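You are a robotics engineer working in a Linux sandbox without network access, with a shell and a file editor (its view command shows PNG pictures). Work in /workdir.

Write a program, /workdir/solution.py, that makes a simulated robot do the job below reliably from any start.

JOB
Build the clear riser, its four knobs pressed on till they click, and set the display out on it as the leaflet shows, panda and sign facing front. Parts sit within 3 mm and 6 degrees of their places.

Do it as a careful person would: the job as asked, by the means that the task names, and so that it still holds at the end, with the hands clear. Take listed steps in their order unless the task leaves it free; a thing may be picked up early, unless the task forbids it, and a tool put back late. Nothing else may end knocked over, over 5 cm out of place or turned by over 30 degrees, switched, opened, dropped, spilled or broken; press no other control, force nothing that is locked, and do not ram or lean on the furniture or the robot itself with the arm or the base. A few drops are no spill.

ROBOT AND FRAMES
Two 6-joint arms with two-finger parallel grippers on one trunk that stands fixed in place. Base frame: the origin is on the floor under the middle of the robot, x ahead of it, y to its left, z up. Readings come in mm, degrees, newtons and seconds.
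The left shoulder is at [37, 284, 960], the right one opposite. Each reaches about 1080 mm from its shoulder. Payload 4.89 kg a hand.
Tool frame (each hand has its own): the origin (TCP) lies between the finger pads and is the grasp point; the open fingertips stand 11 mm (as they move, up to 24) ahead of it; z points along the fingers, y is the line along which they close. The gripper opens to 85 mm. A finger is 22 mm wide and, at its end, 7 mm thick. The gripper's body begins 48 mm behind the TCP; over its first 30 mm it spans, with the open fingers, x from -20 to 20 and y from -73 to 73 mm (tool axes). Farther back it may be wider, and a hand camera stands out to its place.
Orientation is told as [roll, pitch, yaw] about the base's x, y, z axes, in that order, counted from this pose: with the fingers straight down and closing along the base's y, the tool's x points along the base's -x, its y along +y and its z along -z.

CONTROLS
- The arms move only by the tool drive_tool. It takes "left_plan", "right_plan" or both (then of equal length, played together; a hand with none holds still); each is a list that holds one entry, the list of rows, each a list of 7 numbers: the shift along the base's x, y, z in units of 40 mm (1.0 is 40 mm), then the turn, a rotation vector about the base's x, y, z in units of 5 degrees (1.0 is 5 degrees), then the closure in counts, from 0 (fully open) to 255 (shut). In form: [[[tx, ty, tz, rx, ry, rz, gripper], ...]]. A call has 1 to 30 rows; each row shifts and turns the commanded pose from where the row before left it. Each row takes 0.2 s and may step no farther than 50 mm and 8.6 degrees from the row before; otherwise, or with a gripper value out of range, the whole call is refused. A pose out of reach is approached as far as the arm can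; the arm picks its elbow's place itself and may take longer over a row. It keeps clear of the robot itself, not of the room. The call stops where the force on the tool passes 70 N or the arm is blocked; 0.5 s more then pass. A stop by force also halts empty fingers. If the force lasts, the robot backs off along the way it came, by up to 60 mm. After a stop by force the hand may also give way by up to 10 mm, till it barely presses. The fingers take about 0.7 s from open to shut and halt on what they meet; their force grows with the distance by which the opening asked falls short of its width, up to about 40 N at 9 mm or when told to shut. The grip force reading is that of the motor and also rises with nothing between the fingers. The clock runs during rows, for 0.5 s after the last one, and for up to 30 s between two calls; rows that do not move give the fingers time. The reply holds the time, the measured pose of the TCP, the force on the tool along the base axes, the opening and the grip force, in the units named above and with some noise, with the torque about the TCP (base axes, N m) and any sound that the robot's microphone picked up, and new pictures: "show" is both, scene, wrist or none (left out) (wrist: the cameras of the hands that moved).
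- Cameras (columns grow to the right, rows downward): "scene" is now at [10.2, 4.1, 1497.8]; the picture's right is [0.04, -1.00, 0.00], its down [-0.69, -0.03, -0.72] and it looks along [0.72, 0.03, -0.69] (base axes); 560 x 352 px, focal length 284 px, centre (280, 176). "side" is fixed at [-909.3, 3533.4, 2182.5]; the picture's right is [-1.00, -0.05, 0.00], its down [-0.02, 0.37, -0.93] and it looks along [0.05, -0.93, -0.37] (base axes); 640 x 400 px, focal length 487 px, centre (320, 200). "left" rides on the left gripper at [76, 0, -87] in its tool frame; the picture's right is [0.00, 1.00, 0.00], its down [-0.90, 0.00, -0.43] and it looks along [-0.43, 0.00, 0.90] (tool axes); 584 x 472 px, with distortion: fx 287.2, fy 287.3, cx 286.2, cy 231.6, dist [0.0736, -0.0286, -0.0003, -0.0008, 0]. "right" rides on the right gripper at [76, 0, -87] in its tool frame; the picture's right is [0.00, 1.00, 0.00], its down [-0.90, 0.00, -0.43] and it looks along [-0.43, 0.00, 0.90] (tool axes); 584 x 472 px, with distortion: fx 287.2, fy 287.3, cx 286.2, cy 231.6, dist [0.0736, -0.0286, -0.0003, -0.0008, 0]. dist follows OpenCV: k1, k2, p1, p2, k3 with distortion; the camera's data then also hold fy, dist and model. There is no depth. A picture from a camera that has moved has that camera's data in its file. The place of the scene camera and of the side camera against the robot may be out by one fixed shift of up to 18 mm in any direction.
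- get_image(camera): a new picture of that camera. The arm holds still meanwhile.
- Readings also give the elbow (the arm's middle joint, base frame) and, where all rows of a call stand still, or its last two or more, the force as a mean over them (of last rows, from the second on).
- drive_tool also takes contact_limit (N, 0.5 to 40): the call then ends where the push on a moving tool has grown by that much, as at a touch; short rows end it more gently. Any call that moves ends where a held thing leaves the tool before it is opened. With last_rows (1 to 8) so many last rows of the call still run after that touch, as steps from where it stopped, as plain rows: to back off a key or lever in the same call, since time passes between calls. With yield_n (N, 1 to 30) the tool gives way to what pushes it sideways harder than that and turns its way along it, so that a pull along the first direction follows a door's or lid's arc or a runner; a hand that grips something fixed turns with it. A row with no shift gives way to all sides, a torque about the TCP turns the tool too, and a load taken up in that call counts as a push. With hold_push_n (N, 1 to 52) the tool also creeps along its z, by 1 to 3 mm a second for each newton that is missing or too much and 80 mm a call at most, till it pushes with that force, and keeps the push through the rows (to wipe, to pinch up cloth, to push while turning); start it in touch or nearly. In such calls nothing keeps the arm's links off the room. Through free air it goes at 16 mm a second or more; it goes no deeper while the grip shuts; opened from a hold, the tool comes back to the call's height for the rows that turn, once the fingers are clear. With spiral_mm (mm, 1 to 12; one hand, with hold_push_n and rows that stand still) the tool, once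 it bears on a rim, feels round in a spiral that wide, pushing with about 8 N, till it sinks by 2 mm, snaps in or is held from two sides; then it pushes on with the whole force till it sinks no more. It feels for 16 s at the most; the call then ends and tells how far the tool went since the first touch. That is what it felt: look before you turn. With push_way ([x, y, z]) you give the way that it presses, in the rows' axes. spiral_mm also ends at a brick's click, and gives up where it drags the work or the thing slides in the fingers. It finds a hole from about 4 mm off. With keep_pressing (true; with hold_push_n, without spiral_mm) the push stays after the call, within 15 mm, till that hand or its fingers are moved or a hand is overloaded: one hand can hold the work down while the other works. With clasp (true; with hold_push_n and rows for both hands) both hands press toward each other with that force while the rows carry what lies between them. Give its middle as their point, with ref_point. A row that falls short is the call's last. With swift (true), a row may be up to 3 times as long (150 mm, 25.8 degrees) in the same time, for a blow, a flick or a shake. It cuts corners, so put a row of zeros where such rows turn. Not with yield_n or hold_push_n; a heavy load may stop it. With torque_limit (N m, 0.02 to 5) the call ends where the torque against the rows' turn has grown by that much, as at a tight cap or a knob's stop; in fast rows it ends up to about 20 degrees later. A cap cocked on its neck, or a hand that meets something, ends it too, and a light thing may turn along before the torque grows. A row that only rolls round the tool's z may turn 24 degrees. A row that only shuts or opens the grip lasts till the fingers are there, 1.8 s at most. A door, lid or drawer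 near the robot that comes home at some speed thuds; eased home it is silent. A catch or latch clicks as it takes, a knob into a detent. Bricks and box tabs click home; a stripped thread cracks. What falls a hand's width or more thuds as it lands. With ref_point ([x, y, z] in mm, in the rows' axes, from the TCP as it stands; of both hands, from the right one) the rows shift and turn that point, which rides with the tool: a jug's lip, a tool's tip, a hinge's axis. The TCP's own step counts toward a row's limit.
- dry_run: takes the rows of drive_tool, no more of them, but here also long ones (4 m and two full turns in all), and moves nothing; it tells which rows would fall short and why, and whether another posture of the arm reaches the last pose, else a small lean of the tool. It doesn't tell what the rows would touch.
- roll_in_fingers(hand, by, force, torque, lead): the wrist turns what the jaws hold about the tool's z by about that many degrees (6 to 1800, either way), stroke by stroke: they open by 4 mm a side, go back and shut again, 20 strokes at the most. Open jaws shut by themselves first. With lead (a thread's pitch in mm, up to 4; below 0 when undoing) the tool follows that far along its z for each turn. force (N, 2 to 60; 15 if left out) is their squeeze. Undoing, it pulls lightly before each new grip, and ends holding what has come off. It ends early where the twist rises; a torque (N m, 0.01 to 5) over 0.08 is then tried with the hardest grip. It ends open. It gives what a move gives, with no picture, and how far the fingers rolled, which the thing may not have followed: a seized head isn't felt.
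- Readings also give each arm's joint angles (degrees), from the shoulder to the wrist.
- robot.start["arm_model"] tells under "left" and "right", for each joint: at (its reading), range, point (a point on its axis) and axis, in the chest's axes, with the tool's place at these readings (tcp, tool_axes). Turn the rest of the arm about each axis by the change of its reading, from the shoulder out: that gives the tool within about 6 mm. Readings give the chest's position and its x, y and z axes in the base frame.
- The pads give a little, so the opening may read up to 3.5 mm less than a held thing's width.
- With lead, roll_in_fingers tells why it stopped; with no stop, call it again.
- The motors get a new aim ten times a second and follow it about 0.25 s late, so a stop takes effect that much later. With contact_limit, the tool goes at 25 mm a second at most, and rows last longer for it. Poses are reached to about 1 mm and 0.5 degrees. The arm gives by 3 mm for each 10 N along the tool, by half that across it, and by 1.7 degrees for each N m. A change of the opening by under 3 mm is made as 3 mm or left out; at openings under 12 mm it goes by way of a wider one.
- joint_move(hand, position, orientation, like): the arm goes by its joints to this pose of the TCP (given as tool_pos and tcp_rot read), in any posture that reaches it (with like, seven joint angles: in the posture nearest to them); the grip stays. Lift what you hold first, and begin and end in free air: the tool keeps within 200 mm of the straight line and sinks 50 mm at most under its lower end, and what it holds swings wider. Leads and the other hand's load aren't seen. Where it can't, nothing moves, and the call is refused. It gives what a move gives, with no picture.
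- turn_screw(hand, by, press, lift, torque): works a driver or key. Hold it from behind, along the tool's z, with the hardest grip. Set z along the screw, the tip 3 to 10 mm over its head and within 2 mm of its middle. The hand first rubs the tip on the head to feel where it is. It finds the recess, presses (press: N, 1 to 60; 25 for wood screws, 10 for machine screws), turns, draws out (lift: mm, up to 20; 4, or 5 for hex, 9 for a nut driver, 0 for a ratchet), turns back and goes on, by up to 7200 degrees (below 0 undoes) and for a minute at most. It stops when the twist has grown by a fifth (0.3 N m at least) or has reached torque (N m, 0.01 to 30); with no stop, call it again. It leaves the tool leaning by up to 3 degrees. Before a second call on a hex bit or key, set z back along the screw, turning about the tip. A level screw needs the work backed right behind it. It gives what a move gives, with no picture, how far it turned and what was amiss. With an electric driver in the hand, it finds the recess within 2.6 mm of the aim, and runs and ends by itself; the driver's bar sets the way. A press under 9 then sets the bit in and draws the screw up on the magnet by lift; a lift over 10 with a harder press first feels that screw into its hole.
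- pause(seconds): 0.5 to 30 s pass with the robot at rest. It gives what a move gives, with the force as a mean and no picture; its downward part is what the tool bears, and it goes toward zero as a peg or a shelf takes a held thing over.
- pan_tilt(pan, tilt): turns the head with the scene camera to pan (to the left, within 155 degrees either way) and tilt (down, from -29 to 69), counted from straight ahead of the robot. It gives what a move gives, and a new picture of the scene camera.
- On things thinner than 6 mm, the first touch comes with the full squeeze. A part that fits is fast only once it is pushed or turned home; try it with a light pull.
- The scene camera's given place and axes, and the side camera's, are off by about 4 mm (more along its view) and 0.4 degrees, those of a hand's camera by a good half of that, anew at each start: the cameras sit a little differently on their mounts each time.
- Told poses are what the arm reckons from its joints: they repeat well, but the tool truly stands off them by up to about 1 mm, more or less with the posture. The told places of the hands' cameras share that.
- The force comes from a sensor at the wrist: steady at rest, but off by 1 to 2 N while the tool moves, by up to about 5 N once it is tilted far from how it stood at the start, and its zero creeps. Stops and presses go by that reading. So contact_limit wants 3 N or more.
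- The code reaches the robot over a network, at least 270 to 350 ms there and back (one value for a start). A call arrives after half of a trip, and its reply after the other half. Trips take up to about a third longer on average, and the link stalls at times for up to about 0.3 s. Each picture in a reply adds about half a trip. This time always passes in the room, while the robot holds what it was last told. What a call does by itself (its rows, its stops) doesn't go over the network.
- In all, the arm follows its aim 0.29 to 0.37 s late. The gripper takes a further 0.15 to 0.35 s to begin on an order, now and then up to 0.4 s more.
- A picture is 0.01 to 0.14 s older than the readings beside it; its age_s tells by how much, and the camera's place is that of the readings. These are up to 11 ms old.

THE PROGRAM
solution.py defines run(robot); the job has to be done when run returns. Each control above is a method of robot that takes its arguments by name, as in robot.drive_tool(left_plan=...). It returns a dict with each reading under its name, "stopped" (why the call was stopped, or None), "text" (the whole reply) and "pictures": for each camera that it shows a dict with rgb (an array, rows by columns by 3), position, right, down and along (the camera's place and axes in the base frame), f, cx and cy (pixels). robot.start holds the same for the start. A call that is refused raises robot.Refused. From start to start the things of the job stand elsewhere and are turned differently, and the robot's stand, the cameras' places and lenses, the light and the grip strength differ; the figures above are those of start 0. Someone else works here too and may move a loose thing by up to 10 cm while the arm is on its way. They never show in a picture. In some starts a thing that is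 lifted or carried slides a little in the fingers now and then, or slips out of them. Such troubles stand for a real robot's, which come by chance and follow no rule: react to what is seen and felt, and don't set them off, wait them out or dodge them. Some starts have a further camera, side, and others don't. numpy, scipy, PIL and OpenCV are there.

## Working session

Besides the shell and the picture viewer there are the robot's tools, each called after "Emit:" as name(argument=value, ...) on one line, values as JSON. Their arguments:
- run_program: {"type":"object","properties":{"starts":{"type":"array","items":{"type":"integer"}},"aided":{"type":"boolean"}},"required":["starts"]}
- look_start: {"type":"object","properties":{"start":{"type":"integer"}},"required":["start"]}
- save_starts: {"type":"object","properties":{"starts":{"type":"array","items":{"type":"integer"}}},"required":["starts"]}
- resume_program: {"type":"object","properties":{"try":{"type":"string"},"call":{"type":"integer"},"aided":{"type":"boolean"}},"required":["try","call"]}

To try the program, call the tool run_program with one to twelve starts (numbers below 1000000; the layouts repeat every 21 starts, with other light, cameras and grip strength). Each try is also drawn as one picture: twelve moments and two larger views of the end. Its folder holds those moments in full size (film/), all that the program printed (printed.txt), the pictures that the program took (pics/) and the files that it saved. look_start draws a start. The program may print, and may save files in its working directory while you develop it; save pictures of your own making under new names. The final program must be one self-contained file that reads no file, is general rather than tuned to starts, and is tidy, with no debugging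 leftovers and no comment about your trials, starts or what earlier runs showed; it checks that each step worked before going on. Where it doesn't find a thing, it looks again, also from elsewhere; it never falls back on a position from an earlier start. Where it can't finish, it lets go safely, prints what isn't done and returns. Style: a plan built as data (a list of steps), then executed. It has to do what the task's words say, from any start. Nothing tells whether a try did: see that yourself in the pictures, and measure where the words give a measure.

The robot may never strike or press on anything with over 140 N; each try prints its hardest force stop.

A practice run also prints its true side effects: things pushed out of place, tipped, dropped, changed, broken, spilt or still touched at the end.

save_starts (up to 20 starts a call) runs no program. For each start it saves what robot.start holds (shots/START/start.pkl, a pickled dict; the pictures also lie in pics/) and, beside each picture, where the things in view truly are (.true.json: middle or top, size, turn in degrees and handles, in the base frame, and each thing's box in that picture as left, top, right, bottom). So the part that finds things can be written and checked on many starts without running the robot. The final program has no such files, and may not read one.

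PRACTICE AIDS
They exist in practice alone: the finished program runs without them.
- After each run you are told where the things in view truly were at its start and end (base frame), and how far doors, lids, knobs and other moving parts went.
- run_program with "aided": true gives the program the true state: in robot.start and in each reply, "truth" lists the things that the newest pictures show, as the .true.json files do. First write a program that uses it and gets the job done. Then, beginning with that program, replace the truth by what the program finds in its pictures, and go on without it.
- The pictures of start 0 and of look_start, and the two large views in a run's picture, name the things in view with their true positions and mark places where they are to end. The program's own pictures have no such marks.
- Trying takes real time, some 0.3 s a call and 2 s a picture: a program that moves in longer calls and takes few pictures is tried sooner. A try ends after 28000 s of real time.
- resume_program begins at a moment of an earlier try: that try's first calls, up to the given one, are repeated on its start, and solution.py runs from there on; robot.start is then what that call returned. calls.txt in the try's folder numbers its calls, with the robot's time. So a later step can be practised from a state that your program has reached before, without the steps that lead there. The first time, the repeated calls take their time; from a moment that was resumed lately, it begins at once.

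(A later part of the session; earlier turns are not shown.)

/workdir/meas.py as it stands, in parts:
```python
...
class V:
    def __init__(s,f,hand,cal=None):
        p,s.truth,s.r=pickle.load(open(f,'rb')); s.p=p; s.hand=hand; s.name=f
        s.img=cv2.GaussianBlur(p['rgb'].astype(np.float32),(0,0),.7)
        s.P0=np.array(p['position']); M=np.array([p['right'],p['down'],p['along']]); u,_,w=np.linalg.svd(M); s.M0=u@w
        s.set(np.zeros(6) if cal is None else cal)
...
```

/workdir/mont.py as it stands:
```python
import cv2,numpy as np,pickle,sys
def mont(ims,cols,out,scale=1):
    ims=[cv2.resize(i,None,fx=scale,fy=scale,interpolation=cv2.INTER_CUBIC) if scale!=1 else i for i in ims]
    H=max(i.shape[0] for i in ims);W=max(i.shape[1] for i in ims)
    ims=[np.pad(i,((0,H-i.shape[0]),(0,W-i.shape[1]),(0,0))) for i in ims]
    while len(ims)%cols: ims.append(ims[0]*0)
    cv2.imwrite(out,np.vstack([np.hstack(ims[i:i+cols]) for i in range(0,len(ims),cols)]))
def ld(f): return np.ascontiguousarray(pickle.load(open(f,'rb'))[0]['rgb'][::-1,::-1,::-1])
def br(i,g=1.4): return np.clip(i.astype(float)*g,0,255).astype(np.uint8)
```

View /workdir/v/a.png

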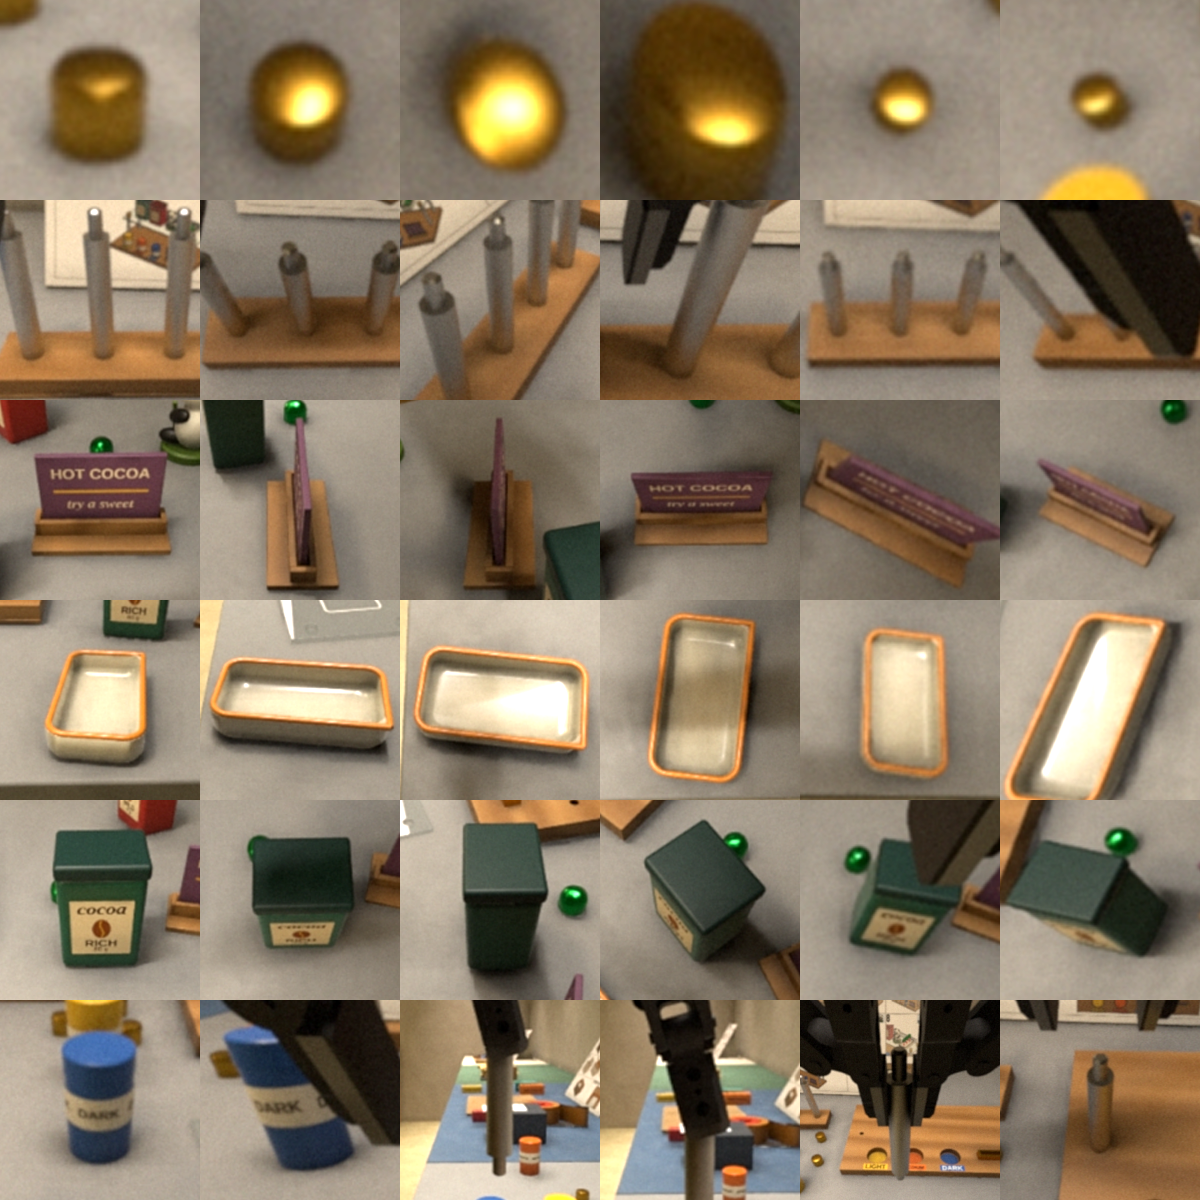

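```bash
cd /workdir && python - <<'E'
import pickle,glob
seen=set()
for f in sorted(glob.glob('runs/00[3567]*/*.pkl')):
    try: T=pickle.load(open(f,'rb'))[1]
    except Exception: continue
    for t in T or []:
        if isinstance(t,dict) and t['name'] in('display leaflet','post block') and (f.split('/')[1],t['name']) not in seen:
            seen.add((f.split('/')[1],t['name'])); print(f.split('/')[1],{k:v for k,v in t.items() if k!='box'})
names={t['name'] for f in glob.glob('runs/00[3567]*/[spkl]*.pkl') for t in pickle.load(open(f,'rb'))[1] or []}
print(names)
d=pickle.load(open('runs/007_start22/s0l.pkl','rb')); print(d[0].keys(), d[2].keys()); print(d[2]['text'])
E
cat > src/a_geometry.py <<'E'
"""Build the clear riser and set the cocoa display out on it as the leaflet shows.

The hand cameras find every part and are calibrated on the deck's printed outlines. The plinth
is drawn to where both arms reach it. Each step of PLAN then looks at its part, chooses a grasp
that is free at both ends, carries the part low, seats it by touch and looks at the result.
Lengths are in mm, angles in degrees, forces in newtons; poses are 4x4 matrices in the base frame.
"""
from dataclasses import dataclass, field
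from functools import cached_property

import cv2
import numpy as np
from scipy.optimize import least_squares
from scipy.spatial import ConvexHull
from scipy.spatial.transform import Rotation

TABLE = 740.0
X, Y, Z = np.eye(3)
inverse = np.linalg.inv


class Setback(Exception):
    """An attempt went wrong in a way that another look and another try may mend."""


# ------------------------------------------------------------------------------------ geometry

def length(vectors):
    return np.linalg.norm(vectors, axis=-1)


def frame(position=(0, 0, 0), rotation=np.eye(3)):
    """Poses from positions and rotation matrices; leading axes broadcast."""
    position, rotation = np.asarray(position, float), np.asarray(rotation, float)
    poses = np.zeros(np.broadcast_shapes(position.shape[:-1], rotation.shape[:-2]) + (4, 4))
    poses[..., :3, :3], poses[..., :3, 3], poses[..., 3, 3] = rotation, position, 1
    return poses


def turned(vectors):
    """Poses that only turn, by these rotation vectors."""
    vectors = np.asarray(vectors, float)
    matrices = Rotation.from_rotvec(vectors.reshape(-1, 3), degrees=True).as_matrix()
    return frame(rotation=matrices.reshape(vectors.shape[:-1] + (3, 3)))


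def about(axis, angles):
    return turned(np.multiply.outer(angles, axis))


def level(x, y, z, yaw=0):
    return frame(np.stack(np.broadcast_arrays(x, y, z), -1)) @ about(Z, yaw)


def raised(poses, height):
    return frame(np.multiply.outer(height, Z)) @ poses


def nudged(pose, change, pivot=(0, 0, 0)):
    """The pose shifted by change[:3] and turned by change[3:] about a pivot, in its own axes."""
    return pose @ frame(np.add(pivot, change[:3])) @ turned(change[3:]) @ frame(np.negative(pivot))


def apply(poses, points):
    return np.asarray(points) @ poses[..., :3, :3].swapaxes(-1, -2) + poses[..., None, :3, 3]


def place_of(poses):
    return poses[..., :3, 3]


def yaw_of(poses):
    return np.degrees(np.arctan2(poses[..., 1, 0], poses[..., 0, 0]))


def tilt_of(poses):
    return np.degrees(np.arccos(np.clip(poses[..., 2, 2], -1, 1)))


def angle_between(first, second):
    trace = (first[..., :3, :3] * second[..., :3, :3]).sum((-1, -2))
    return np.degrees(np.arccos(np.clip((trace - 1) / 2, -1, 1)))


def wrap(angles):
    return (angles + 180) % 360 - 180


def grid(*axes):
    """All combinations of the values, one array for each axis."""
    return [a.ravel() for a in np.meshgrid(*axes, indexing="ij")]


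def outline(half_x, half_y, corner):
    """The corners of a rounded rectangle."""
    arc = np.radians(np.linspace(0, 90, 7 if corner > 6 else 3))
    quarter = np.c_[half_x - corner * (1 - np.cos(arc)), half_y - corner * (1 - np.sin(arc))]
    return np.vstack([quarter, quarter[::-1] * (-1, 1), -quarter, quarter[::-1] * (1, -1)])


def along(path, spacing):
    """Where evenly spaced points fall on a closed path: corner before, corner after, share."""
    after = np.roll(np.arange(len(path)), -1)
    walked = np.r_[0, np.cumsum(length(path[after] - path))]
    stops = np.arange(0, walked[-1], spacing)
    before = np.searchsorted(walked, stops, "right") - 1
    return before, after[before], ((stops - walked[before]) / np.diff(walked)[before])[:, None]


def trace(path, spacing):
    before, after, share = along(path, spacing)
    return path[before] * (1 - share) + path[after] * share

E
cat > src/b_shapes.py <<'E'

# -------------------------------------------------------------------------------------- shapes
# A thing's origin is the middle of its underside and its front is its own -y side.

@dataclass(eq=False)
class Part:
    """A convex piece of a thing. Its role is "solid", "support" (things may stand on it),
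    "print" (a flat patch), "line" (a printed outline) or "clear" (solid, but not to be seen)."""
    colour: str
    points: np.ndarray
    role: str = "solid"

    @cached_property
    def hull(self):
        return ConvexHull(self.points)

    @cached_property
    def planes(self):
        return np.unique(self.hull.equations.round(4), axis=0)

    def contains(self, points):
        return (points @ self.planes[:, :3].T + self.planes[:, 3]).max(-1) < -0.05

    def surface(self, count):
        """Points spread over the surface, and their normals."""
        if self.role == "line":
            points = trace(self.points[:len(self.points) // 2], 9)
            return points, np.tile(Z, (len(points), 1))
        corners = self.points[self.hull.simplices]
        area = np.cumsum(length(np.cross(*(corners[:, 1:] - corners[:, :1]).swapaxes(0, 1))))
        facet = np.searchsorted(area, (np.arange(count) + 0.5) / count * area[-1])
        weights = np.random.default_rng(0).dirichlet((1, 1, 1), count)
        return np.einsum("nk,nkd->nd", weights, corners[facet]), self.hull.equations[facet, :3]


def slab(colour, half_x, half_y, bottom, top, at=(0, 0), corner=0.2, role="solid"):
    ring = outline(half_x, half_y, corner) + at
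    return Part(colour, np.vstack([np.c_[ring, np.full(len(ring), z)] for z in (top, bottom)]), role)


def lathe(colour, profile, at=(0, 0), role="solid"):
    angles = np.radians(np.arange(0, 360, 15))
    rings = [np.c_[r * np.cos(angles), r * np.sin(angles), np.full(24, z)] for r, z in profile]
    return Part(colour, np.vstack(rings) + (*at, 0), role)


def drum(colour, radius, bottom, top, at=(0, 0), role="solid"):
    return lathe(colour, [(radius, top), (radius, bottom)], at, role)


def egg(colour, centre, radii, turn=(0, 0, 0)):
    ball = lathe(colour, [(np.cos(a), np.sin(a)) for a in np.radians(np.arange(-80, 90, 20))])
    rotation = Rotation.from_euler("xyz", turn, degrees=True).as_matrix()
    return Part(colour, apply(frame(centre, rotation), ball.points * radii))


@dataclass(eq=False)
class Shape:
    """What a kind of thing looks like. It looks the same again after a turn by `repeat`."""
    parts: list
    repeat: int = 360

    @cached_property
    def points(self):
        return np.vstack([part.points for part in self.parts])

    @cached_property
    def middle(self):
        return (self.points.min(0) + self.points.max(0)) / 2

    @cached_property
    def radius(self):
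        return length(self.points - self.middle).max()

    @cached_property
    def samples(self):
        """Points on the visible surface, with their normals and the bits of their colours."""
        coloured = [part for part in self.parts if part.colour]
        total = sum(part.hull.area ** 0.5 for part in coloured)
        found = []
        for part in coloured:
            points, normals = part.surface(int(260 * part.hull.area ** 0.5 / total))
            bare = ~np.any([other.contains(points) for other in self.parts
                            if other.role not in ("clear", "line")], axis=0)
            found.append((points[bare], normals[bare], np.full(bare.sum(), BITS[part.colour])))
        return [np.concatenate(column) for column in zip(*found)]


POST_HOLES = [(-163, 73.5), (163, 73.5), (-163, -2.5), (163, -2.5)]
SOCKETS = {"yellow": (-125, -60), "orange": (-55, -60), "blue": (15, -60)}
SLOT = (110, -60)
DECK_HOLES = [(x, y - 35.5) for x, y in POST_HOLES]
MARKS = {"green tub": (-112.8, -3.4), "red tub": (-43.3, -3.4), "panda": (28.1, -3.4),
         "dish": (103.5, -3.4)}
RACK_HOLES = [(x, 0) for x in (-72, -24, 24, 72)]
PLINTH_TOP, DECK_TOP, SHOULDER = 20, 4.5, 98


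def plinth_shape():
    top = PLINTH_TOP
    parts = [slab("wood", 190, 95, 0, top, role="support"),
             slab("brass", 45, 8, top, top + 12, SLOT)]
    parts += [drum("", 3.9, top - 0.2, top + 0.2, at, "print") for at in POST_HOLES]
    for colour, (x, y) in SOCKETS.items():
        parts += [drum(colour, 19.3, top - 0.2, top + 0.2, (x, y), "print"),
                  slab(colour, 22, 6, top - 0.2, top + 0.2, (x, y - 28), role="print")]
    return Shape(parts)


def deck_shape():
    line = dict(bottom=DECK_TOP - 0.1, top=DECK_TOP, role="line")
    return Shape([slab("", 180, 57.5, 0, DECK_TOP, role="clear"),
                  slab("", 148, 2, DECK_TOP, 30, (0, 55.5), role="clear"),
                  slab("line", 30.3, 24.3, at=MARKS["green tub"], corner=4, **line),
                  slab("line", 30.3, 24.3, at=MARKS["red tub"], corner=4, **line),
                  drum("line", 27.4, at=MARKS["panda"], **line),
                  slab("line", 29.3, 51.4, at=MARKS["dish"], corner=4, **line)])


def tin_shape(colour):
    return Shape([drum(colour, 17.6, 0, 49.5), drum(colour, 18.3, 49.5, 61.5),
                  drum("", 17.8, 19, 40, role="print")], repeat=15)


def tub_shape(colour):
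    return Shape([slab(colour, 27.5, 21.8, 0, 78, corner=3.9),
                  slab(colour, 28.8, 23, 78, 87.5, corner=2.5),
                  slab("", 20, 22, 12, 62, role="print")], repeat=180)


def dish_shape():
    walls = [slab("", 1.5, 48, 0, 20, (x, 0), role="clear") for x in (-26.3, 26.3)]
    walls += [slab("", 25, 1.5, 0, 20, (0, y), role="clear") for y in (-49.3, 49.3)]
    return Shape([slab("white", 25, 48, 0, 3, corner=8, role="support"), *walls,
                  slab("rim", 26.4, 49.5, 18.9, 19, corner=10, role="line")], repeat=180)


def panda_shape():
    parts = [drum("lawn", 26.3, 0, 5.5), egg("white", (0, 2.9, 26.4), (20.3, 18, 21.7)),
             egg("white", (0, -0.2, 58.9), (18.7, 16.4, 16.4))]
    for side in (-1, 1):
        parts += [egg("black", (side * 13.1, 0.6, 73.2), (5.6, 2.7, 5.8)),
                  egg("black", (side * 6.3, -13, 59.5), (4.5, 3, 5)),
                  egg("black", (side * 15.1, -6.2, 36.8), (5.8, 12.6, 6), (21.5, 0, -19.5 * side)),
                  egg("black", (side * 12.4, -14.7, 15.5), (8.2, 10.6, 6.9))]
    return Shape(parts)


def leaflet_shape():
    sheet = slab("paper", 200, 1.5, 0, 290)
    return Shape([Part("paper", apply(about(X, -20), sheet.points))])


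SHAPES = {
    "plinth": plinth_shape(),
    "deck": deck_shape(),
    "leaflet": leaflet_shape(),
    "rack": Shape([slab("wood", 94, 20, 0, 18)], repeat=180),
    "holder": Shape([slab("wood", 45, 21, 0, 6), slab("wood", 45, 7, 6, 18)], repeat=180),
    "post": Shape([drum("steel", 3.6, 0, 13), drum("steel", 7.5, 13, SHOULDER),
                   lathe("steel", [(3.6, SHOULDER), (3.7, 110), (1.5, 113)])], repeat=15),
    "sign": Shape([slab("purple", 40, 2, 0, 60),
                   slab("text", 30, 0.2, 44, 50, (0, -2), role="print")]),
    "knob": Shape([lathe("brass", [(10, 0), (10, 15), (7, 18), (1, 19)])], repeat=15),
    "dish": dish_shape(),
    "panda": panda_shape(),
    "truffle": Shape([lathe("foil", [(10.5, 0), (10.7, 4), (10.7, 9), (10.1, 13), (8, 16),
                                     (5.5, 18), (2, 19.5)])], repeat=15),
    **{f"{colour} tin": tin_shape(colour) for colour in SOCKETS},
    **{f"{colour} tub": tub_shape(colour) for colour in ("green", "red")},
}


@dataclass(eq=False)
class Thing:
    """Something on the table. It moves along with the thing that it is `on`."""
    kind: str
    pose: np.ndarray
    on: "Thing" = None

    @property
    def shape(self):
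        return SHAPES[self.kind]

    @property
    def centre(self):
        return apply(self.pose, [self.shape.middle])[0]

    def rides_on(self, other):
        return self is other or (self.on is not None and self.on.rides_on(other))


# --------------------------------------------------------------------------------- the gripper

def fingertip(opening):
    """How far the fingertips stand ahead of the TCP; they swing forward as they close."""
    return np.sqrt(57.5 ** 2 - (opening / 2 - 5.5) ** 2) - 33


def finger_parts(opening):
    """Pad and knuckle of both fingers in the tool frame, from rows of
    (half width, inner y, outer y, z)."""
    y, tip = opening / 2, fingertip(opening)
    pad = [(11, y, y + 7, tip), (11, y, y + 12, tip - 20), (11, y, y + 14, tip - 37.5)]
    knuckle = [(13.5, y + 3, y + 14, tip - 37.5), (19.5, y + 2, y + 31, tip - 49),
               (19.5, 8, 62 + y / 4, -75)]
    return [Part("", np.array([(sx * half, sy * edge, z) for half, *edges, z in rows
                               for edge in edges for sx in (-1, 1)]))
            for rows in (pad, knuckle) for sy in (-1, 1)]


PALM = slab("", 22, 30, -80, -48)
WRIST = [drum("", 42, -150, -80), drum("", 62, -300, -150), slab("", 30, 26, -125, -72, (72, 0))]

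E
cat > src/c_vision.py <<'E'

# -------------------------------------------------------------------------------------- vision

# Ranges of hue, saturation and value, in a picture balanced so that the table is (1, 1, 1).
COLOURS = {
    "table": ((-60, 300), (0, 0.14), (0.4, 1.7)),
    "wood": ((22, 37), (0.33, 0.8), (0.25, 1.9)),
    "yellow": ((38, 58), (0.4, 1), (0.5, 9)),
    "orange": ((9, 27), (0.55, 1), (0.5, 9)),
    "blue": ((205, 238), (0.28, 1), (0.25, 9)),
    "green": ((140, 200), (0.14, 1), (0.08, 0.9)),
    "red": ((-14, 12), (0.4, 1), (0.15, 1.4)),
    "foil": ((105, 153), (0.55, 1), (0.1, 9)),
    "lawn": ((65, 135), (0.3, 1), (0.12, 1.3)),
    "purple": ((-75, -6), (0.17, 0.8), (0.15, 1.1)),
    "text": ((-6, 55), (0.1, 0.6), (0.4, 9)),
    "brass": ((34, 58), (0.6, 1), (0.15, 9)),
    "rim": ((20, 40), (0.3, 1), (0.6, 9)),
    "paper": ((25, 70), (0.06, 0.32), (0.6, 9)),
    "white": ((-60, 300), (0, 0.33), (0.6, 9)),
    "black": ((-60, 300), (0, 1), (0, 0.4)),
    "steel": ((-60, 300), (0, 0.4), (0.3, 0.9)),
    "line": ((-60, 300), (0, 0.5), (0.5, 9)),
}
BITS = {name: 1 << i for i, name in enumerate(COLOURS)}
HIDDEN = 1 << len(COLOURS)


@dataclass
class Lens:
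    """Corrections to a hand camera: shift (3), turn (3), focal length in percent; table colour."""
    error: np.ndarray = field(default_factory=lambda: np.zeros(7))
    grey: np.ndarray = None


class View:
    """One picture of a hand camera, with the pose of the tool that took it."""

    def __init__(self, picture, lens, tool, opening):
        self.picture, self.lens, self.tool, self.opening = picture, lens, tool, opening
        self.rgb = cv2.GaussianBlur(picture["rgb"].astype(np.float32), (0, 0), 0.7)
        self.size = np.array(self.rgb.shape[1::-1])
        left, _, right = np.linalg.svd([picture[axis] for axis in ("right", "down", "along")])
        self.told = frame(picture["position"], (left @ right).T)
        self.correct()

    def correct(self):
        self.camera = nudged(self.told, self.lens.error[:6])
        self.eye = place_of(self.camera)

    def project(self, points):
        """Pixel positions of points; those behind the camera land far outside the picture."""
        picture, local = self.picture, (points - self.eye) @ self.camera[:3, :3]
        x, y = (local[..., i] / np.maximum(local[..., 2], 1) for i in (0, 1))
        k1, k2, p1, p2, k3 = picture["dist"]
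        r = np.minimum(x * x + y * y, 2)
        gain, zoom = 1 + r * (k1 + r * (k2 + r * k3)), 1 + self.lens.error[6] / 100
        u = (x * gain + 2 * p1 * x * y + p2 * (r + 2 * x * x)) * picture["f"] * zoom
        v = (y * gain + 2 * p2 * x * y + p1 * (r + 2 * y * y)) * picture["fy"] * zoom
        return np.stack([u + picture["cx"] - 0.5, v + picture["cy"] - 0.5], -1)

    def lookup(self, image, pixels):
        """The nearest pixels' values; what lies outside gets the value of the border."""
        index = np.clip(pixels + 0.5, 0, self.size - 1).astype(np.int32)
        return image[index[..., 1], index[..., 0]]

    def cover(self, mask, pose, part):
        corners = np.clip(self.project(apply(pose, part.points)), -5000, 5000)
        cv2.fillConvexPoly(mask, cv2.convexHull(corners.round().astype(np.int32)), 1)

    @cached_property
    def own_hand(self):
        mask = np.zeros(self.rgb.shape[:2], np.uint8)
        mask[[0, -1]] = mask[:, [0, -1]] = 1
        for part in finger_parts(self.opening) + [PALM]:
            self.cover(mask, self.tool, part)
        return mask

    def hidden(self, others=(), colours=()):
        """The pixels that tell nothing about a thing of these colours."""
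        mask = self.own_hand.copy()
        for other in others:
            for part in other.shape.parts:
                if part.role in ("solid", "print") or part.colour in colours:
                    self.cover(mask, other.pose, part)
        return cv2.dilate(mask, np.ones((5, 5), np.uint8)) > 0

    @cached_property
    def colours(self):
        """For each pixel, the bits of all the colours that it might be."""
        balanced = (self.rgb / self.lens.grey).astype(np.float32)
        hue, saturation, value = cv2.split(cv2.cvtColor(balanced, cv2.COLOR_RGB2HSV))
        grey = balanced.mean(-1)
        opened = cv2.morphologyEx(grey, cv2.MORPH_OPEN, np.ones((7, 7), np.uint8))
        closed = cv2.morphologyEx(grey, cv2.MORPH_CLOSE, np.ones((31, 31), np.uint8))
        also = {"line": grey > 1.1 * opened + 0.02, "steel": grey < 0.88 * closed}
        bits = np.zeros(hue.shape, np.int32)
        for name, (hues, saturations, values) in COLOURS.items():
            match = ((hue - hues[0]) % 360 <= hues[1] - hues[0]) & also.get(name, True)
            match &= (saturation >= saturations[0]) & (saturation <= saturations[1])
            match &= (value >= values[0]) & (value <= values[1])
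            if name in ("line", "rim"):
                match = cv2.dilate(match.astype(np.uint8), np.ones((3, 3), np.uint8)) > 0
            bits[match] |= BITS[name]
        return bits


def table_grid(spacing):
    """Points on the part of the table plane that the arms reach."""
    x, y = np.meshgrid(np.arange(520, 1160, spacing), np.arange(-700, 780, spacing), indexing="ij")
    return np.stack([x, y, np.full(x.shape, TABLE)], -1)


def balance(views):
    """The colour of the table, which fills most of these views of one camera."""
    points = table_grid(10)[10:-12, 30:-30].reshape(-1, 3)
    seen = np.vstack([view.lookup(view.rgb, pixels)[~view.lookup(view.hidden(), pixels)]
                      for view in views for pixels in [view.project(points)]])
    grey = np.median(seen[seen.min(1) > 0.7 * seen.max(1)], axis=0)
    for _ in range(3):
        grey = np.median(seen[(seen / grey).min(1) > 0.88 * (seen / grey).max(1)], axis=0)
    return grey


def table_outline(views):
    """The four corners of the stretch of table top that the views show."""
    points = table_grid(3)
    votes = sum(np.where(view.lookup(view.colours, pixels) & BITS["table"], 1, -1)
                * ~view.lookup(view.hidden(), pixels)
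                for view in views for pixels in [view.project(points)])
    bare = cv2.morphologyEx((votes > 0).astype(np.uint8), cv2.MORPH_OPEN, np.ones((7, 7), np.uint8))
    _, labels, stats, _ = cv2.connectedComponentsWithStats(bare)
    top = points[labels == 1 + stats[1:, cv2.CC_STAT_AREA].argmax()]
    return cv2.boxPoints(cv2.minAreaRect(top[:, :2].astype(np.float32)))


class Matcher:
    """Tells how well the colours in some views agree with a shape at given poses."""

    def __init__(self, shape, views, others):
        self.shape, self.views = shape, views
        colours = {part.colour for part in shape.parts} - {"", "line"}
        self.images = [np.where(view.hidden(others, colours), HIDDEN, view.colours)
                       for view in views]

    def tally(self, poses, stride=1):
        """How much of the surface is in sight, summed over the views, and how much agrees."""
        points, normals, bits = (column[::stride] for column in self.shape.samples)
        world = apply(poses, points).astype(np.float32)
        sight, agreement = np.zeros((2,) + poses.shape[:-2])
        for view, image in zip(self.views, self.images):
            eye = np.einsum("...i,...ij->...j", view.eye - place_of(poses), poses[..., :3, :3])
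            facing = (eye @ normals.T - (points * normals).sum(1)) / length(eye)[..., None]
            found = view.lookup(image, view.project(world))
            weight = np.clip(facing, 0, 1) * (found != HIDDEN) / len(points)
            sight += weight.sum(-1)
            agreement += (weight * (found & bits > 0)).sum(-1)
        return sight, agreement

    def score(self, poses, stride=1):
        sight, agreement = self.tally(poses, stride)
        return agreement - 0.45 * sight

    def likeness(self, pose):
        """The share of the surface in sight that agrees; None if too little is in sight."""
        sight, agreement = self.tally(pose)
        return agreement / sight if sight > 0.04 else None

    def climb(self, pose, step, turn):
        """The best pose nearby on the same level."""
        while step > 0.4:
            dx, dy, yaw = grid([0, -step, step], [0, -step, step], [0, -turn, turn])
            poses = frame(place_of(pose)) @ level(dx, dy, 0, yaw) @ frame(rotation=pose[:3, :3])
            best = self.score(poses).argmax()
            pose = poses[best]
            if best == 0:
                step, turn = step / 2, turn / 2
        return pose

    def search(self, spots, rest, step):
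        """The best pose that lies as `rest` does, at any yaw, on one of the spots."""
        upright = tilt_of(rest) < 1 or tilt_of(rest) > 179
        repeat = self.shape.repeat if upright else 360
        turn = min(np.degrees(step / self.shape.radius) * 1.5, 20) if repeat > 15 else 0
        turns = about(Z, np.arange(0, repeat, turn or repeat)) @ rest
        poses = (frame(spots)[:, None] @ turns).reshape(-1, 4, 4)
        for stride, keep in ((16, 6000), (4, 300), (1, 4)):
            scores = np.concatenate([self.score(poses[i:i + 20000], stride)
                                     for i in range(0, len(poses), 20000)])
            poses = poses[np.argsort(-scores)[:keep]]
        return max((self.climb(pose, step / 2, turn / 2) for pose in poses), key=self.score)


def contour(view, parts, poses):
    """Points on the outlines of the parts as the view sees them, and which are printed lines."""
    solids = [(part, pose) for part, pose in zip(parts, poses) if part.role in ("solid", "support")]
    found = []
    for part, pose in zip(parts, poses):
        if part.role == "clear":
            continue
        points = apply(pose, part.points)
        pixels = view.project(points)
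        ring = cv2.convexHull(pixels.astype(np.float32), returnPoints=False)[:, 0]
        before, after, share = along(pixels[ring], max(2.5, np.ptp(pixels, axis=0).max() / 50))
        before, after = ring[before], ring[after]
        way = pixels[after] - pixels[before]
        points = points[before] * (1 - share) + points[after] * share
        seen = np.ones(len(points), bool)
        for solid, at in solids:
            if solid is not part:
                normals = solid.planes[:, :3] @ at[:3, :3].T
                outside = normals @ (view.eye - place_of(at)) + solid.planes[:, 3] + 0.7
                rate = (points - view.eye) @ normals.T
                crossing = -outside / np.where(rate == 0, 1e-9, rate)
                enters = np.where(rate < 0, crossing, 0).max(1)
                seen &= enters > np.where(rate > 0, crossing, 1).min(1).clip(max=1)
        across = way[:, ::-1] * (1, -1) / length(way)[:, None]
        found.append((points[seen], across[seen], np.full(seen.sum(), part.role == "line")))
    return [np.concatenate(column) for column in zip(*found)]


def edges(view, things, hidden, reach):
    """Outline points of the things, the pixels of the edges found near them, and their normals."""
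    parts, poses = zip(*[(part, thing.pose) for thing in things for part in thing.shape.parts])
    points, across, is_line = contour(view, parts, poses)
    pixels = view.project(points)
    offsets = np.arange(-reach - 4, reach + 4.01, 0.25)
    probes = (pixels[:, None] + offsets[:, None] * across[:, None]).astype(np.float32)
    profile = cv2.remap(view.rgb, probes[..., 0], probes[..., 1], cv2.INTER_CUBIC)

    def at(shift):
        return profile[:, 16 + shift:len(offsets) - 16 + shift]

    ridge = np.minimum(length(at(0) - at(-14)), length(at(0) - at(14)))
    ridge *= at(0)[..., 0] > at(-14)[..., 0] / 2 + at(14)[..., 0] / 2
    strength = np.where(is_line[:, None], ridge, length(at(3) - at(-3)))
    sharp = np.where(is_line[:, None], length(2 * at(0) - at(-9) - at(9)), strength)
    rows, last = np.arange(len(points)), strength.shape[1] - 3
    peak = (strength * (1 - 0.3 * (offsets[16:-16] / reach) ** 2)).argmax(1).clip(2, last)
    for _ in range(4):
        peak = (peak + np.argmax([sharp[rows, peak + i] for i in (-1, 0, 1)], 0) - 1).clip(2, last)
    low, middle, high = (sharp[rows, peak + i] for i in (-2, 0, 2))
    bend = np.minimum(low - 2 * middle + high, -1e-6)
    shift = offsets[16:-16][peak] + np.clip(0.25 * (low - high) / bend, -0.3, 0.3)
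    found = pixels + shift[:, None] * across
    good = (strength[rows, peak] > 6) & (abs(shift) < reach - 0.6)
    good &= ~view.lookup(hidden, pixels) & ~view.lookup(hidden, found)
    return points[good], found[good], across[good]


def misfit(view, points, found, across):
    return ((view.project(points) - found) * across).sum(-1)


def refine(things, views, others, spread, reaches=(5, 3, 2, 2), axes=None):
    """Move the things as one so that their outlines meet the edges in the views.

    `spread` tells how far they may be off along and about the `axes` of the first thing;
    0 holds that motion fixed. Returns the number of edge points that then agree."""
    spread = np.array(spread, float)
    free = spread > 0
    axes = frame(things[0].centre, things[0].pose[:3, :3]) if axes is None else axes
    masks = [view.hidden(others) for view in views]
    start = [thing.pose for thing in things]

    def motion(values):
        change = np.zeros(6)
        change[free] = values * spread[free]
        return nudged(axes, change) @ inverse(axes)

    values = np.zeros(free.sum())
    for reach in reaches:
        sightings = [edges(view, things, mask, reach) for view, mask in zip(views, masks)]
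        undo = inverse(motion(values))

        def residuals(trial):
            moved = motion(trial) @ undo
            return np.concatenate([misfit(view, apply(moved, points), *rest)
                                   for view, (points, *rest) in zip(views, sightings)])

        values = least_squares(lambda trial: np.r_[residuals(trial), trial * reach / 8], values,
                               loss="cauchy", f_scale=reach / 4, max_nfev=12).x
        for thing, pose in zip(things, start):
            thing.pose = motion(values) @ pose
    return int((abs(residuals(values)) < 0.7).sum())


def calibrate(deck, views, others):
    """Fit the errors of the hand cameras, and the deck's pose, to its outlines in the views."""
    lenses = list({id(view.lens): view.lens for view in views}.values())
    start = deck.pose
    spread = np.r_[30, 30, 1, 10, np.tile([2, 2, 2, 0.4, 0.4, 0.4, 0.7], len(lenses))]
    values = np.r_[0, 0, 0, 0, np.ravel([lens.error for lens in lenses])] / spread

    def adopt(trial):
        trial = trial * spread
        deck.pose = start @ level(*trial[:4])
        for lens, error in zip(lenses, trial[4:].reshape(-1, 7)):
            lens.error = error
        for view in views:
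            view.correct()

    for reach in (9, 6, 4, 2.5, 2):
        sightings = [edges(view, [deck], view.hidden(others), reach) for view in views]
        undo = inverse(deck.pose)

        def residuals(trial):
            adopt(trial)
            return np.concatenate([misfit(view, apply(deck.pose @ undo, points), *rest)
                                   for view, (points, *rest) in zip(views, sightings)]
                                  + [trial * reach / 8])

        values = least_squares(residuals, values, loss="cauchy", f_scale=reach / 5, max_nfev=15).x
        adopt(values)
    return np.median(abs(residuals(values)))

E
cat > tv.py <<'E'
"""offline helpers"""
import glob,pickle,time,sys
for _f in sorted(glob.glob('/workdir/src/[a-z]_*.py')): exec(compile(open(_f).read(),_f,'exec'))
from mont import mont,br
np.set_printoptions(precision=1,suppress=True,linewidth=190)
def toolof(r,h): return frame(r[h+'_tool_pos'],Rotation.from_euler('xyz',r[h+'_tcp_rot'],degrees=True).as_matrix()@np.diag([-1.,1,-1]))
def load(f,h,lens):
    p,T,r=pickle.load(open(f,'rb')); v=View(p,lens,toolof(r,h),r[h+'_grip_width']); v.truth=T or []; v.hand=h; v.name=f; return v
def survey_views(d,pat='s[012]'):
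    L={'left':Lens(),'right':Lens()}; V=[]
    for h in L:
        vs=[load(f,h,L[h]) for f in sorted(glob.glob(f'{d}/{pat}{h[0]}.pkl'))]; L[h].grey=balance(vs); V+=vs
    return V,L
def draw(v,things,g=1.3,k=1,hid=False):
    im=br(v.picture['rgb'][...,::-1],g).copy()
    if hid: m=v.hidden(); im[m&~(cv2.erode(m.astype(np.uint8),np.ones((3,3)))>0)]=(255,0,255)
    if k!=1: im=cv2.resize(im,None,fx=k,fy=k,interpolation=cv2.INTER_CUBIC)
    for t in things:
        P=contour(v,t.shape.parts,[t.pose]*len(t.shape.parts))[0]
        for u in ((v.project(P)+.5)*k-.5).round().astype(int):
            if 0<=u[0]<im.shape[1] and 0<=u[1]<im.shape[0]: im[u[1],u[0]]=(255,255,0)
    return im[::-1,::-1].copy()
def crop(v,t,size=200,g=1.4,things=None,kmax=5):
    uv=v.project(apply(t.pose,t.shape.points)); m=(uv.max(0)+uv.min(0))/2; k=min(kmax,(size-10)/(np.ptp(uv,axis=0).max()+10)); c=size/2
    im=br(cv2.warpAffine(v.picture['rgb'][...,::-1],np.array([[-k,0,c+k*m[0]],[0,-k,c+k*m[1]]]),(size,size),flags=cv2.INTER_CUBIC),g).copy()
    for o in things or [t]:
        P=contour(v,o.shape.parts,[o.pose]*len(o.shape.parts))[0]
        for p in (c-k*(v.project(P)-m)).round().astype(int):
            if 0<=p.min() and p.max()<size: im[p[1],p[0]]=(255,255,0)
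    return im
DIRS=sorted(glob.glob('/workdir/runs/005_start*')+glob.glob('/workdir/runs/007_start*'),key=lambda d:int(d.split('start')[1])%21)
E
```

```text
{'roast sample tin', 'riser knob', 'riser plinth', 'riser post', 'oblong sweet dish', 'cocoa sign', 'panda ornament', 'foil truffle', 'clear riser deck', 'small cocoa tub'}
dict_keys(['position', 'right', 'down', 'along', 'f', 'cx', 'cy', 'fy', 'dist', 'model', 'age_s', 'rgb']) dict_keys(['stopped', 'text', 't', 'left_tool_pos', 'left_tcp_rot', 'left_contact_force', 'left_wrist_torque', 'left_grip_width', 'left_grasp_force', 'left_joint angles', 'left_elbow', 'right_tool_pos', 'right_tcp_rot', 'right_contact_force', 'right_wrist_torque', 'right_grip_width', 'right_grasp_force', 'right_joint angles', 'right_elbow', "left joints allow a turn about the tool's z of", "right joints allow a turn about the tool's z of", 'chest position', 'chest axes', 'head pan, tilt', 'truth'])
t: 2.2
left_tool_pos: [619.7, 480.2, 1080.0]
left_tcp_rot: [-0.1, 0.0, 0.0]
left_contact_force: [0.0, -0.7, 0.4]
left_wrist_torque: [0.11, 0.03, 0.01]
left_grip_width: 85.1
left_grasp_force: 0.1
left_joint angles: [-19.9, 8.0, 0.0, 90.6, 98.6, 89.9, -19.9]
left_elbow: [118.0, 434.1, 1381.0]
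right_tool_pos: [620.0, -79.5, 1080.2]
right_tcp_rot: [-0.1, 0.1, 0.0]
right_contact_force: [-0.1, 0.5, -0.6]
right_wrist_torque: [-0.08, -0.02, 0.0]
right_grip_width: 85.1
right_grasp_force: 0.0
right_joint angles: [19.5, 20.8, 0.0, 74.3, 95.0, 90.0, 19.5]
right_elbow: [200.0, -363.1, 1357.0]
left joints allow a turn about the tool's z of: [150.0, -190.0]
right joints allow a turn about the tool's z of: [150.0, -190.0]
chest position: [-0.0, -0.1, 959.8]
chest axes: [[1.0, 0.0002, 0.0], [-0.0002, 1.0, 0.0001], [0.0, -0.0001, 1.0]]
head pan, tilt: [4.2, 43.2]
```

```bash
cd /workdir && python - <<'E'
import pickle,glob
s=set()
for f in sorted(glob.glob('runs/00[3567]*/[spkl]*.pkl')):
    for t in pickle.load(open(f,'rb'))[1] or []:
        if t['name']=='riser knob': s.add((f.split('/')[1],str({k:v for k,v in t.items() if k not in('box','name')})))
for x in sorted(s)[:5]: print(x)
E
grep -h -o -E "(display leaflet|post block)[^;]*" -r runs/*/printed.txt start0 | sort | uniq | head -5
cat > t1.py <<'E'
from tv import *
NAMES={'plinth':'plinth','deck':'deck','sign':'sign','dish':'dish','panda':'panda','truffle':'truffle','knob':'knob','post':'post'}
def find_all(V):
    things=[]
    def find(kind,region=None):
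        sh=SHAPES[kind]; m=Matcher(sh,V,things); step=float(np.clip(sh.radius/4,4,16)) if kind!='deck' else 4
        spots=table_grid(step).reshape(-1,3)
        if kind=='deck': spots=spots[(spots[:,0]<830)&(abs(spots[:,1])<260)]
        else:
            key=spots+sh.middle*Z+(6*Z if kind=='sign' else 0)
            bits=np.bitwise_or.reduce([BITS[p.colour] for p in sh.parts[:2] if p.colour])
            f=np.array([v.lookup(i,v.project(key)) for v,i in zip(V,m.images)])
            hit=(f&bits>0).sum(0); spots=spots[(hit>0)&(hit>=.4*(f!=HIDDEN).sum(0))]
        if not len(spots): return
        p=m.search(spots,frame(z0.get(kind,0)*Z),step); t=Thing(kind,p); l=m.likeness(p); s=m.tally(p)[0]
        things.append(t); t.info=(len(spots),l,s); return t
    z0={'sign':6}
    for k in ['leaflet','plinth','deck','rack','red tub','green tub','yellow tin','orange tin','blue tin','sign','dish','panda']+['truffle']*4+['knob']*5:
        t0=time.time(); t=find(k)
        if t: t.dt=time.time()-t0
    return things
if __name__=='__main__':
  for d in [DIRS[int(a)] for a in sys.argv[1:]]:
    V,L=survey_views(d); print(d[-7:],L['left'].grey,L['right'].grey,table_outline(V).round().tolist())
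    T={(t['name'],tuple(t['centre'])):t for v in V for t in v.truth}.values()
    things=find_all(V)
    for t in things:
        c=[o for o in T if o['name'].split()[-1]==t.kind.split()[-1]]; e=''
        if c:
            o=min(c,key=lambda o:length(o['centre'][:2]-t.pose[:2,3])); e=(t.pose[:2,3]-o['centre'][:2],round((yaw_of(t.pose)-o['yaw']+t.shape.repeat/2)%t.shape.repeat-t.shape.repeat/2,1))
        print('  %-10s'%t.kind,t.pose[:2,3],round(yaw_of(t.pose)),'n%d like %.2f sight %.2f'%(t.info[0],t.info[1] or 0,t.info[2]),'%.1fs'%t.dt,*e)
    mont([draw(v,things,hid=True) for v in V],3,'v/a.png')
E
python t1.py 0
```

```text
('006_start11', "{'centre': [724.0, 351.0, 749.0], 'size': [20.0, 20.0, 18.0], 'yaw': 104.0, 'tilt': 0, 'foot_top_z': [740.0, 758.0]}")
('006_start11', "{'centre': [760.0, 238.0, 749.0], 'size': [20.0, 20.0, 18.0], 'yaw': 175.0, 'tilt': 0, 'foot_top_z': [740.0, 758.0]}")
('006_start11', "{'centre': [867.0, 298.0, 749.0], 'size': [20.0, 20.0, 18.0], 'yaw': -69.0, 'tilt': 0, 'foot_top_z': [740.0, 758.0]}")
('006_start12', "{'centre': [729.0, 350.0, 749.0], 'size': [20.0, 20.0, 18.0], 'yaw': -66.0, 'tilt': 0, 'foot_top_z': [740.0, 758.0]}")
('006_start12', "{'centre': [964.0, 254.0, 749.0], 'size': [20.0, 20.0, 18.0], 'yaw': -124.0, 'tilt': 0, 'foot_top_z': [740.0, 758.0]}")
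_start0 [106.5  98.8  89.3] [114.  106.8  96.3] [[589.0, 614.0], [589.0, -544.0], [1159.0, -544.0], [1159.0, 614.0]]Traceback (most recent call last):
  File "/workdir/t1.py", line 26, in <module>
    things=find_all(V)
  File "/workdir/t1.py", line 19, in find_all
    t0=time.time(); t=find(k)
                      ~~~~^^^
  File "/workdir/t1.py", line 15, in find
    p=m.search(spots,frame(z0.get(kind,0)*Z),step); t=Thing(kind,p); l=m.likeness(p); s=m.tally(p)[0]
  File "/workdir/src/c_vision.py", line 188, in search
    scores = np.concatenate([self.score(poses[i:i + 20000], stride)
                             ~~~~~~~~~~^^^^^^^^^^^^^^^^^^^^^^^^^^^^
  File "/workdir/src/c_vision.py", line 161, in score
    sight, agreement = self.tally(poses, stride)
                       ~~~~~~~~~~^^^^^^^^^^^^^^^
  File "/workdir/src/c_vision.py", line 148, in tally
    points, normals, bits = (column[::stride] for column in self.shape.samples)
                                                            ^^^^^^^^^^^^^^^^^^
    val = self.func(instance)
  File "/workdir/src/b_shapes.py", line 86, in samples
    return [np.concatenate(column) for column in zip(*found)]
            ~~~~~~~~~~~~~~^^^^^^^^
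ValueError: all the input array dimensions except for the concatenation axis must match exactly, but along dimension 1, the array at index 0 has size 24 and the array at index 2 has size 20
```

View /workdir/v/a.png

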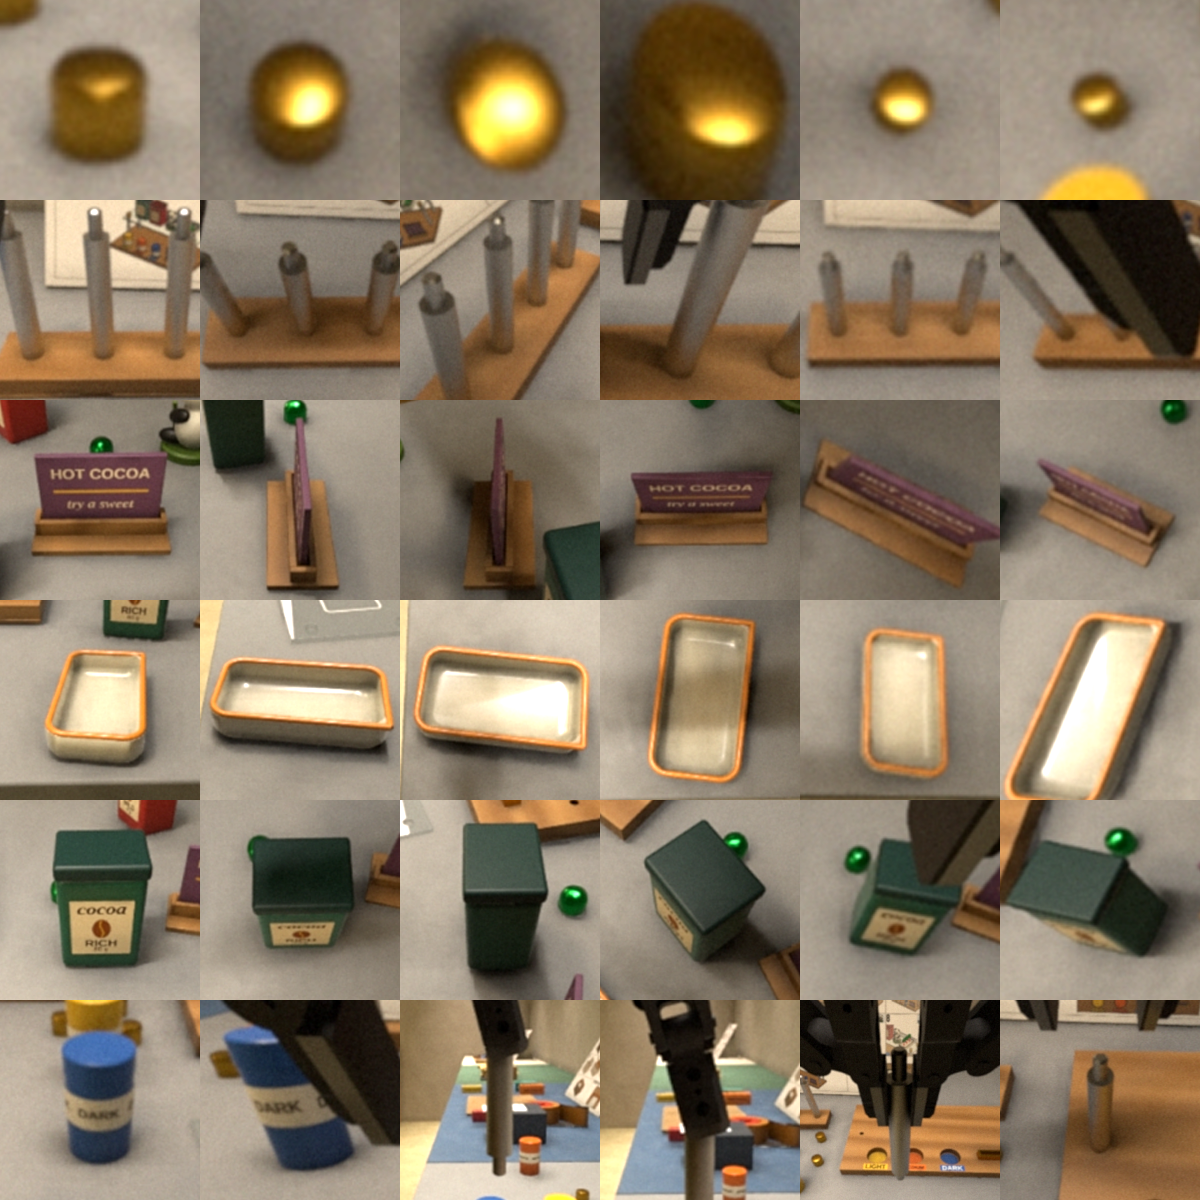

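```bash
cd /workdir && python - <<'E'
import re
s=open('src/b_shapes.py').read()
s=s.replace('''            bare = ~np.any([other.contains(points) for other in self.parts
                            if other.role not in ("clear", "line")], axis=0)
''','''            bare = np.ones(len(points), bool)
            for other in self.parts:
                if other.role not in ("clear", "line"):
                    bare &= ~other.contains(points)
''').replace('(10, 15), (7, 18), (1, 19)','(10, 14), (7, 16.8), (1, 18)')
open('src/b_shapes.py','w').write(s)
E
python t1.py 0
```

```text
_start0 [106.5  98.8  89.3] [114.  106.8  96.3] [[589.0, 614.0], [589.0, -544.0], [1159.0, -544.0], [1159.0, 614.0]]
  leaflet    [1125.5  297.5] -63 n633 like 0.93 sight 0.40 0.5s
  plinth     [902.  37.] -92 n807 like 0.81 sight 1.62 0.5s [-1. -3.] -0.6
  deck       [687.  62.] 97 n10062 like 0.94 sight 2.48 5.7s [-1. -2.] -0.4
  rack       [957. 382.] 90 n307 like 0.98 sight 1.03 0.2s
  red tub    [ 967.5 -343.5] 18 n35 like 0.91 sight 0.52 0.1s [-0.5 -2.5] 7.1
  green tub  [ 789.  -241.4] 72 n16 like 0.72 sight 0.62 0.1s [ 0.  -2.4] -4.1
  yellow tin [785. 307.] 0 n309 like 0.93 sight 0.93 0.1s [ 1. -1.] -5.0
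  orange tin [788.4 555.8] 0 n22 like 0.87 sight 0.63 0.1s [1.4 1.8] -7.0
  blue tin   [1023.2  633.5] 0 n1057 like 1.00 sight 0.78 0.1s [236.2  79.5] -7.0
  sign       [ 570.  -481.1] 25 n1294 like 0.00 sight 0.01 0.4s [-221.  -135.1] 141.0
  dish       [780.2 120.9] -1 n3002 like 0.80 sight 2.09 0.3s [127.2 321.9] -83.2
  panda      [ 854.9 -471.8] 102 n4217 like 0.64 sight 0.75 0.5s
  truffle    [ 857.  -228.5] 0 n71 like 0.71 sight 0.92 0.1s [ 1.  -4.5] -6.0
  truffle    [ 884.  -396.5] 0 n49 like 0.71 sight 0.74 0.1s [ 2.  -3.5] 4.0
  truffle    [ 662.  -379.5] 0 n28 like 0.73 sight 0.46 0.1s [ 2.  -3.5] -4.0
  knob       [ 985.  -592.5] 0 n5156 like 1.00 sight 0.78 0.3s
  knob       [ 946. -582.] 0 n5091 like 1.00 sight 0.78 0.2s
  knob       [ 980. -558.] 0 n5031 like 0.98 sight 0.76 0.2s
  knob       [ 905. -578.] 0 n4969 like 0.99 sight 0.71 0.2s
  knob       [ 857.  -557.5] 0 n4914 like 0.97 sight 0.72 0.2s
```

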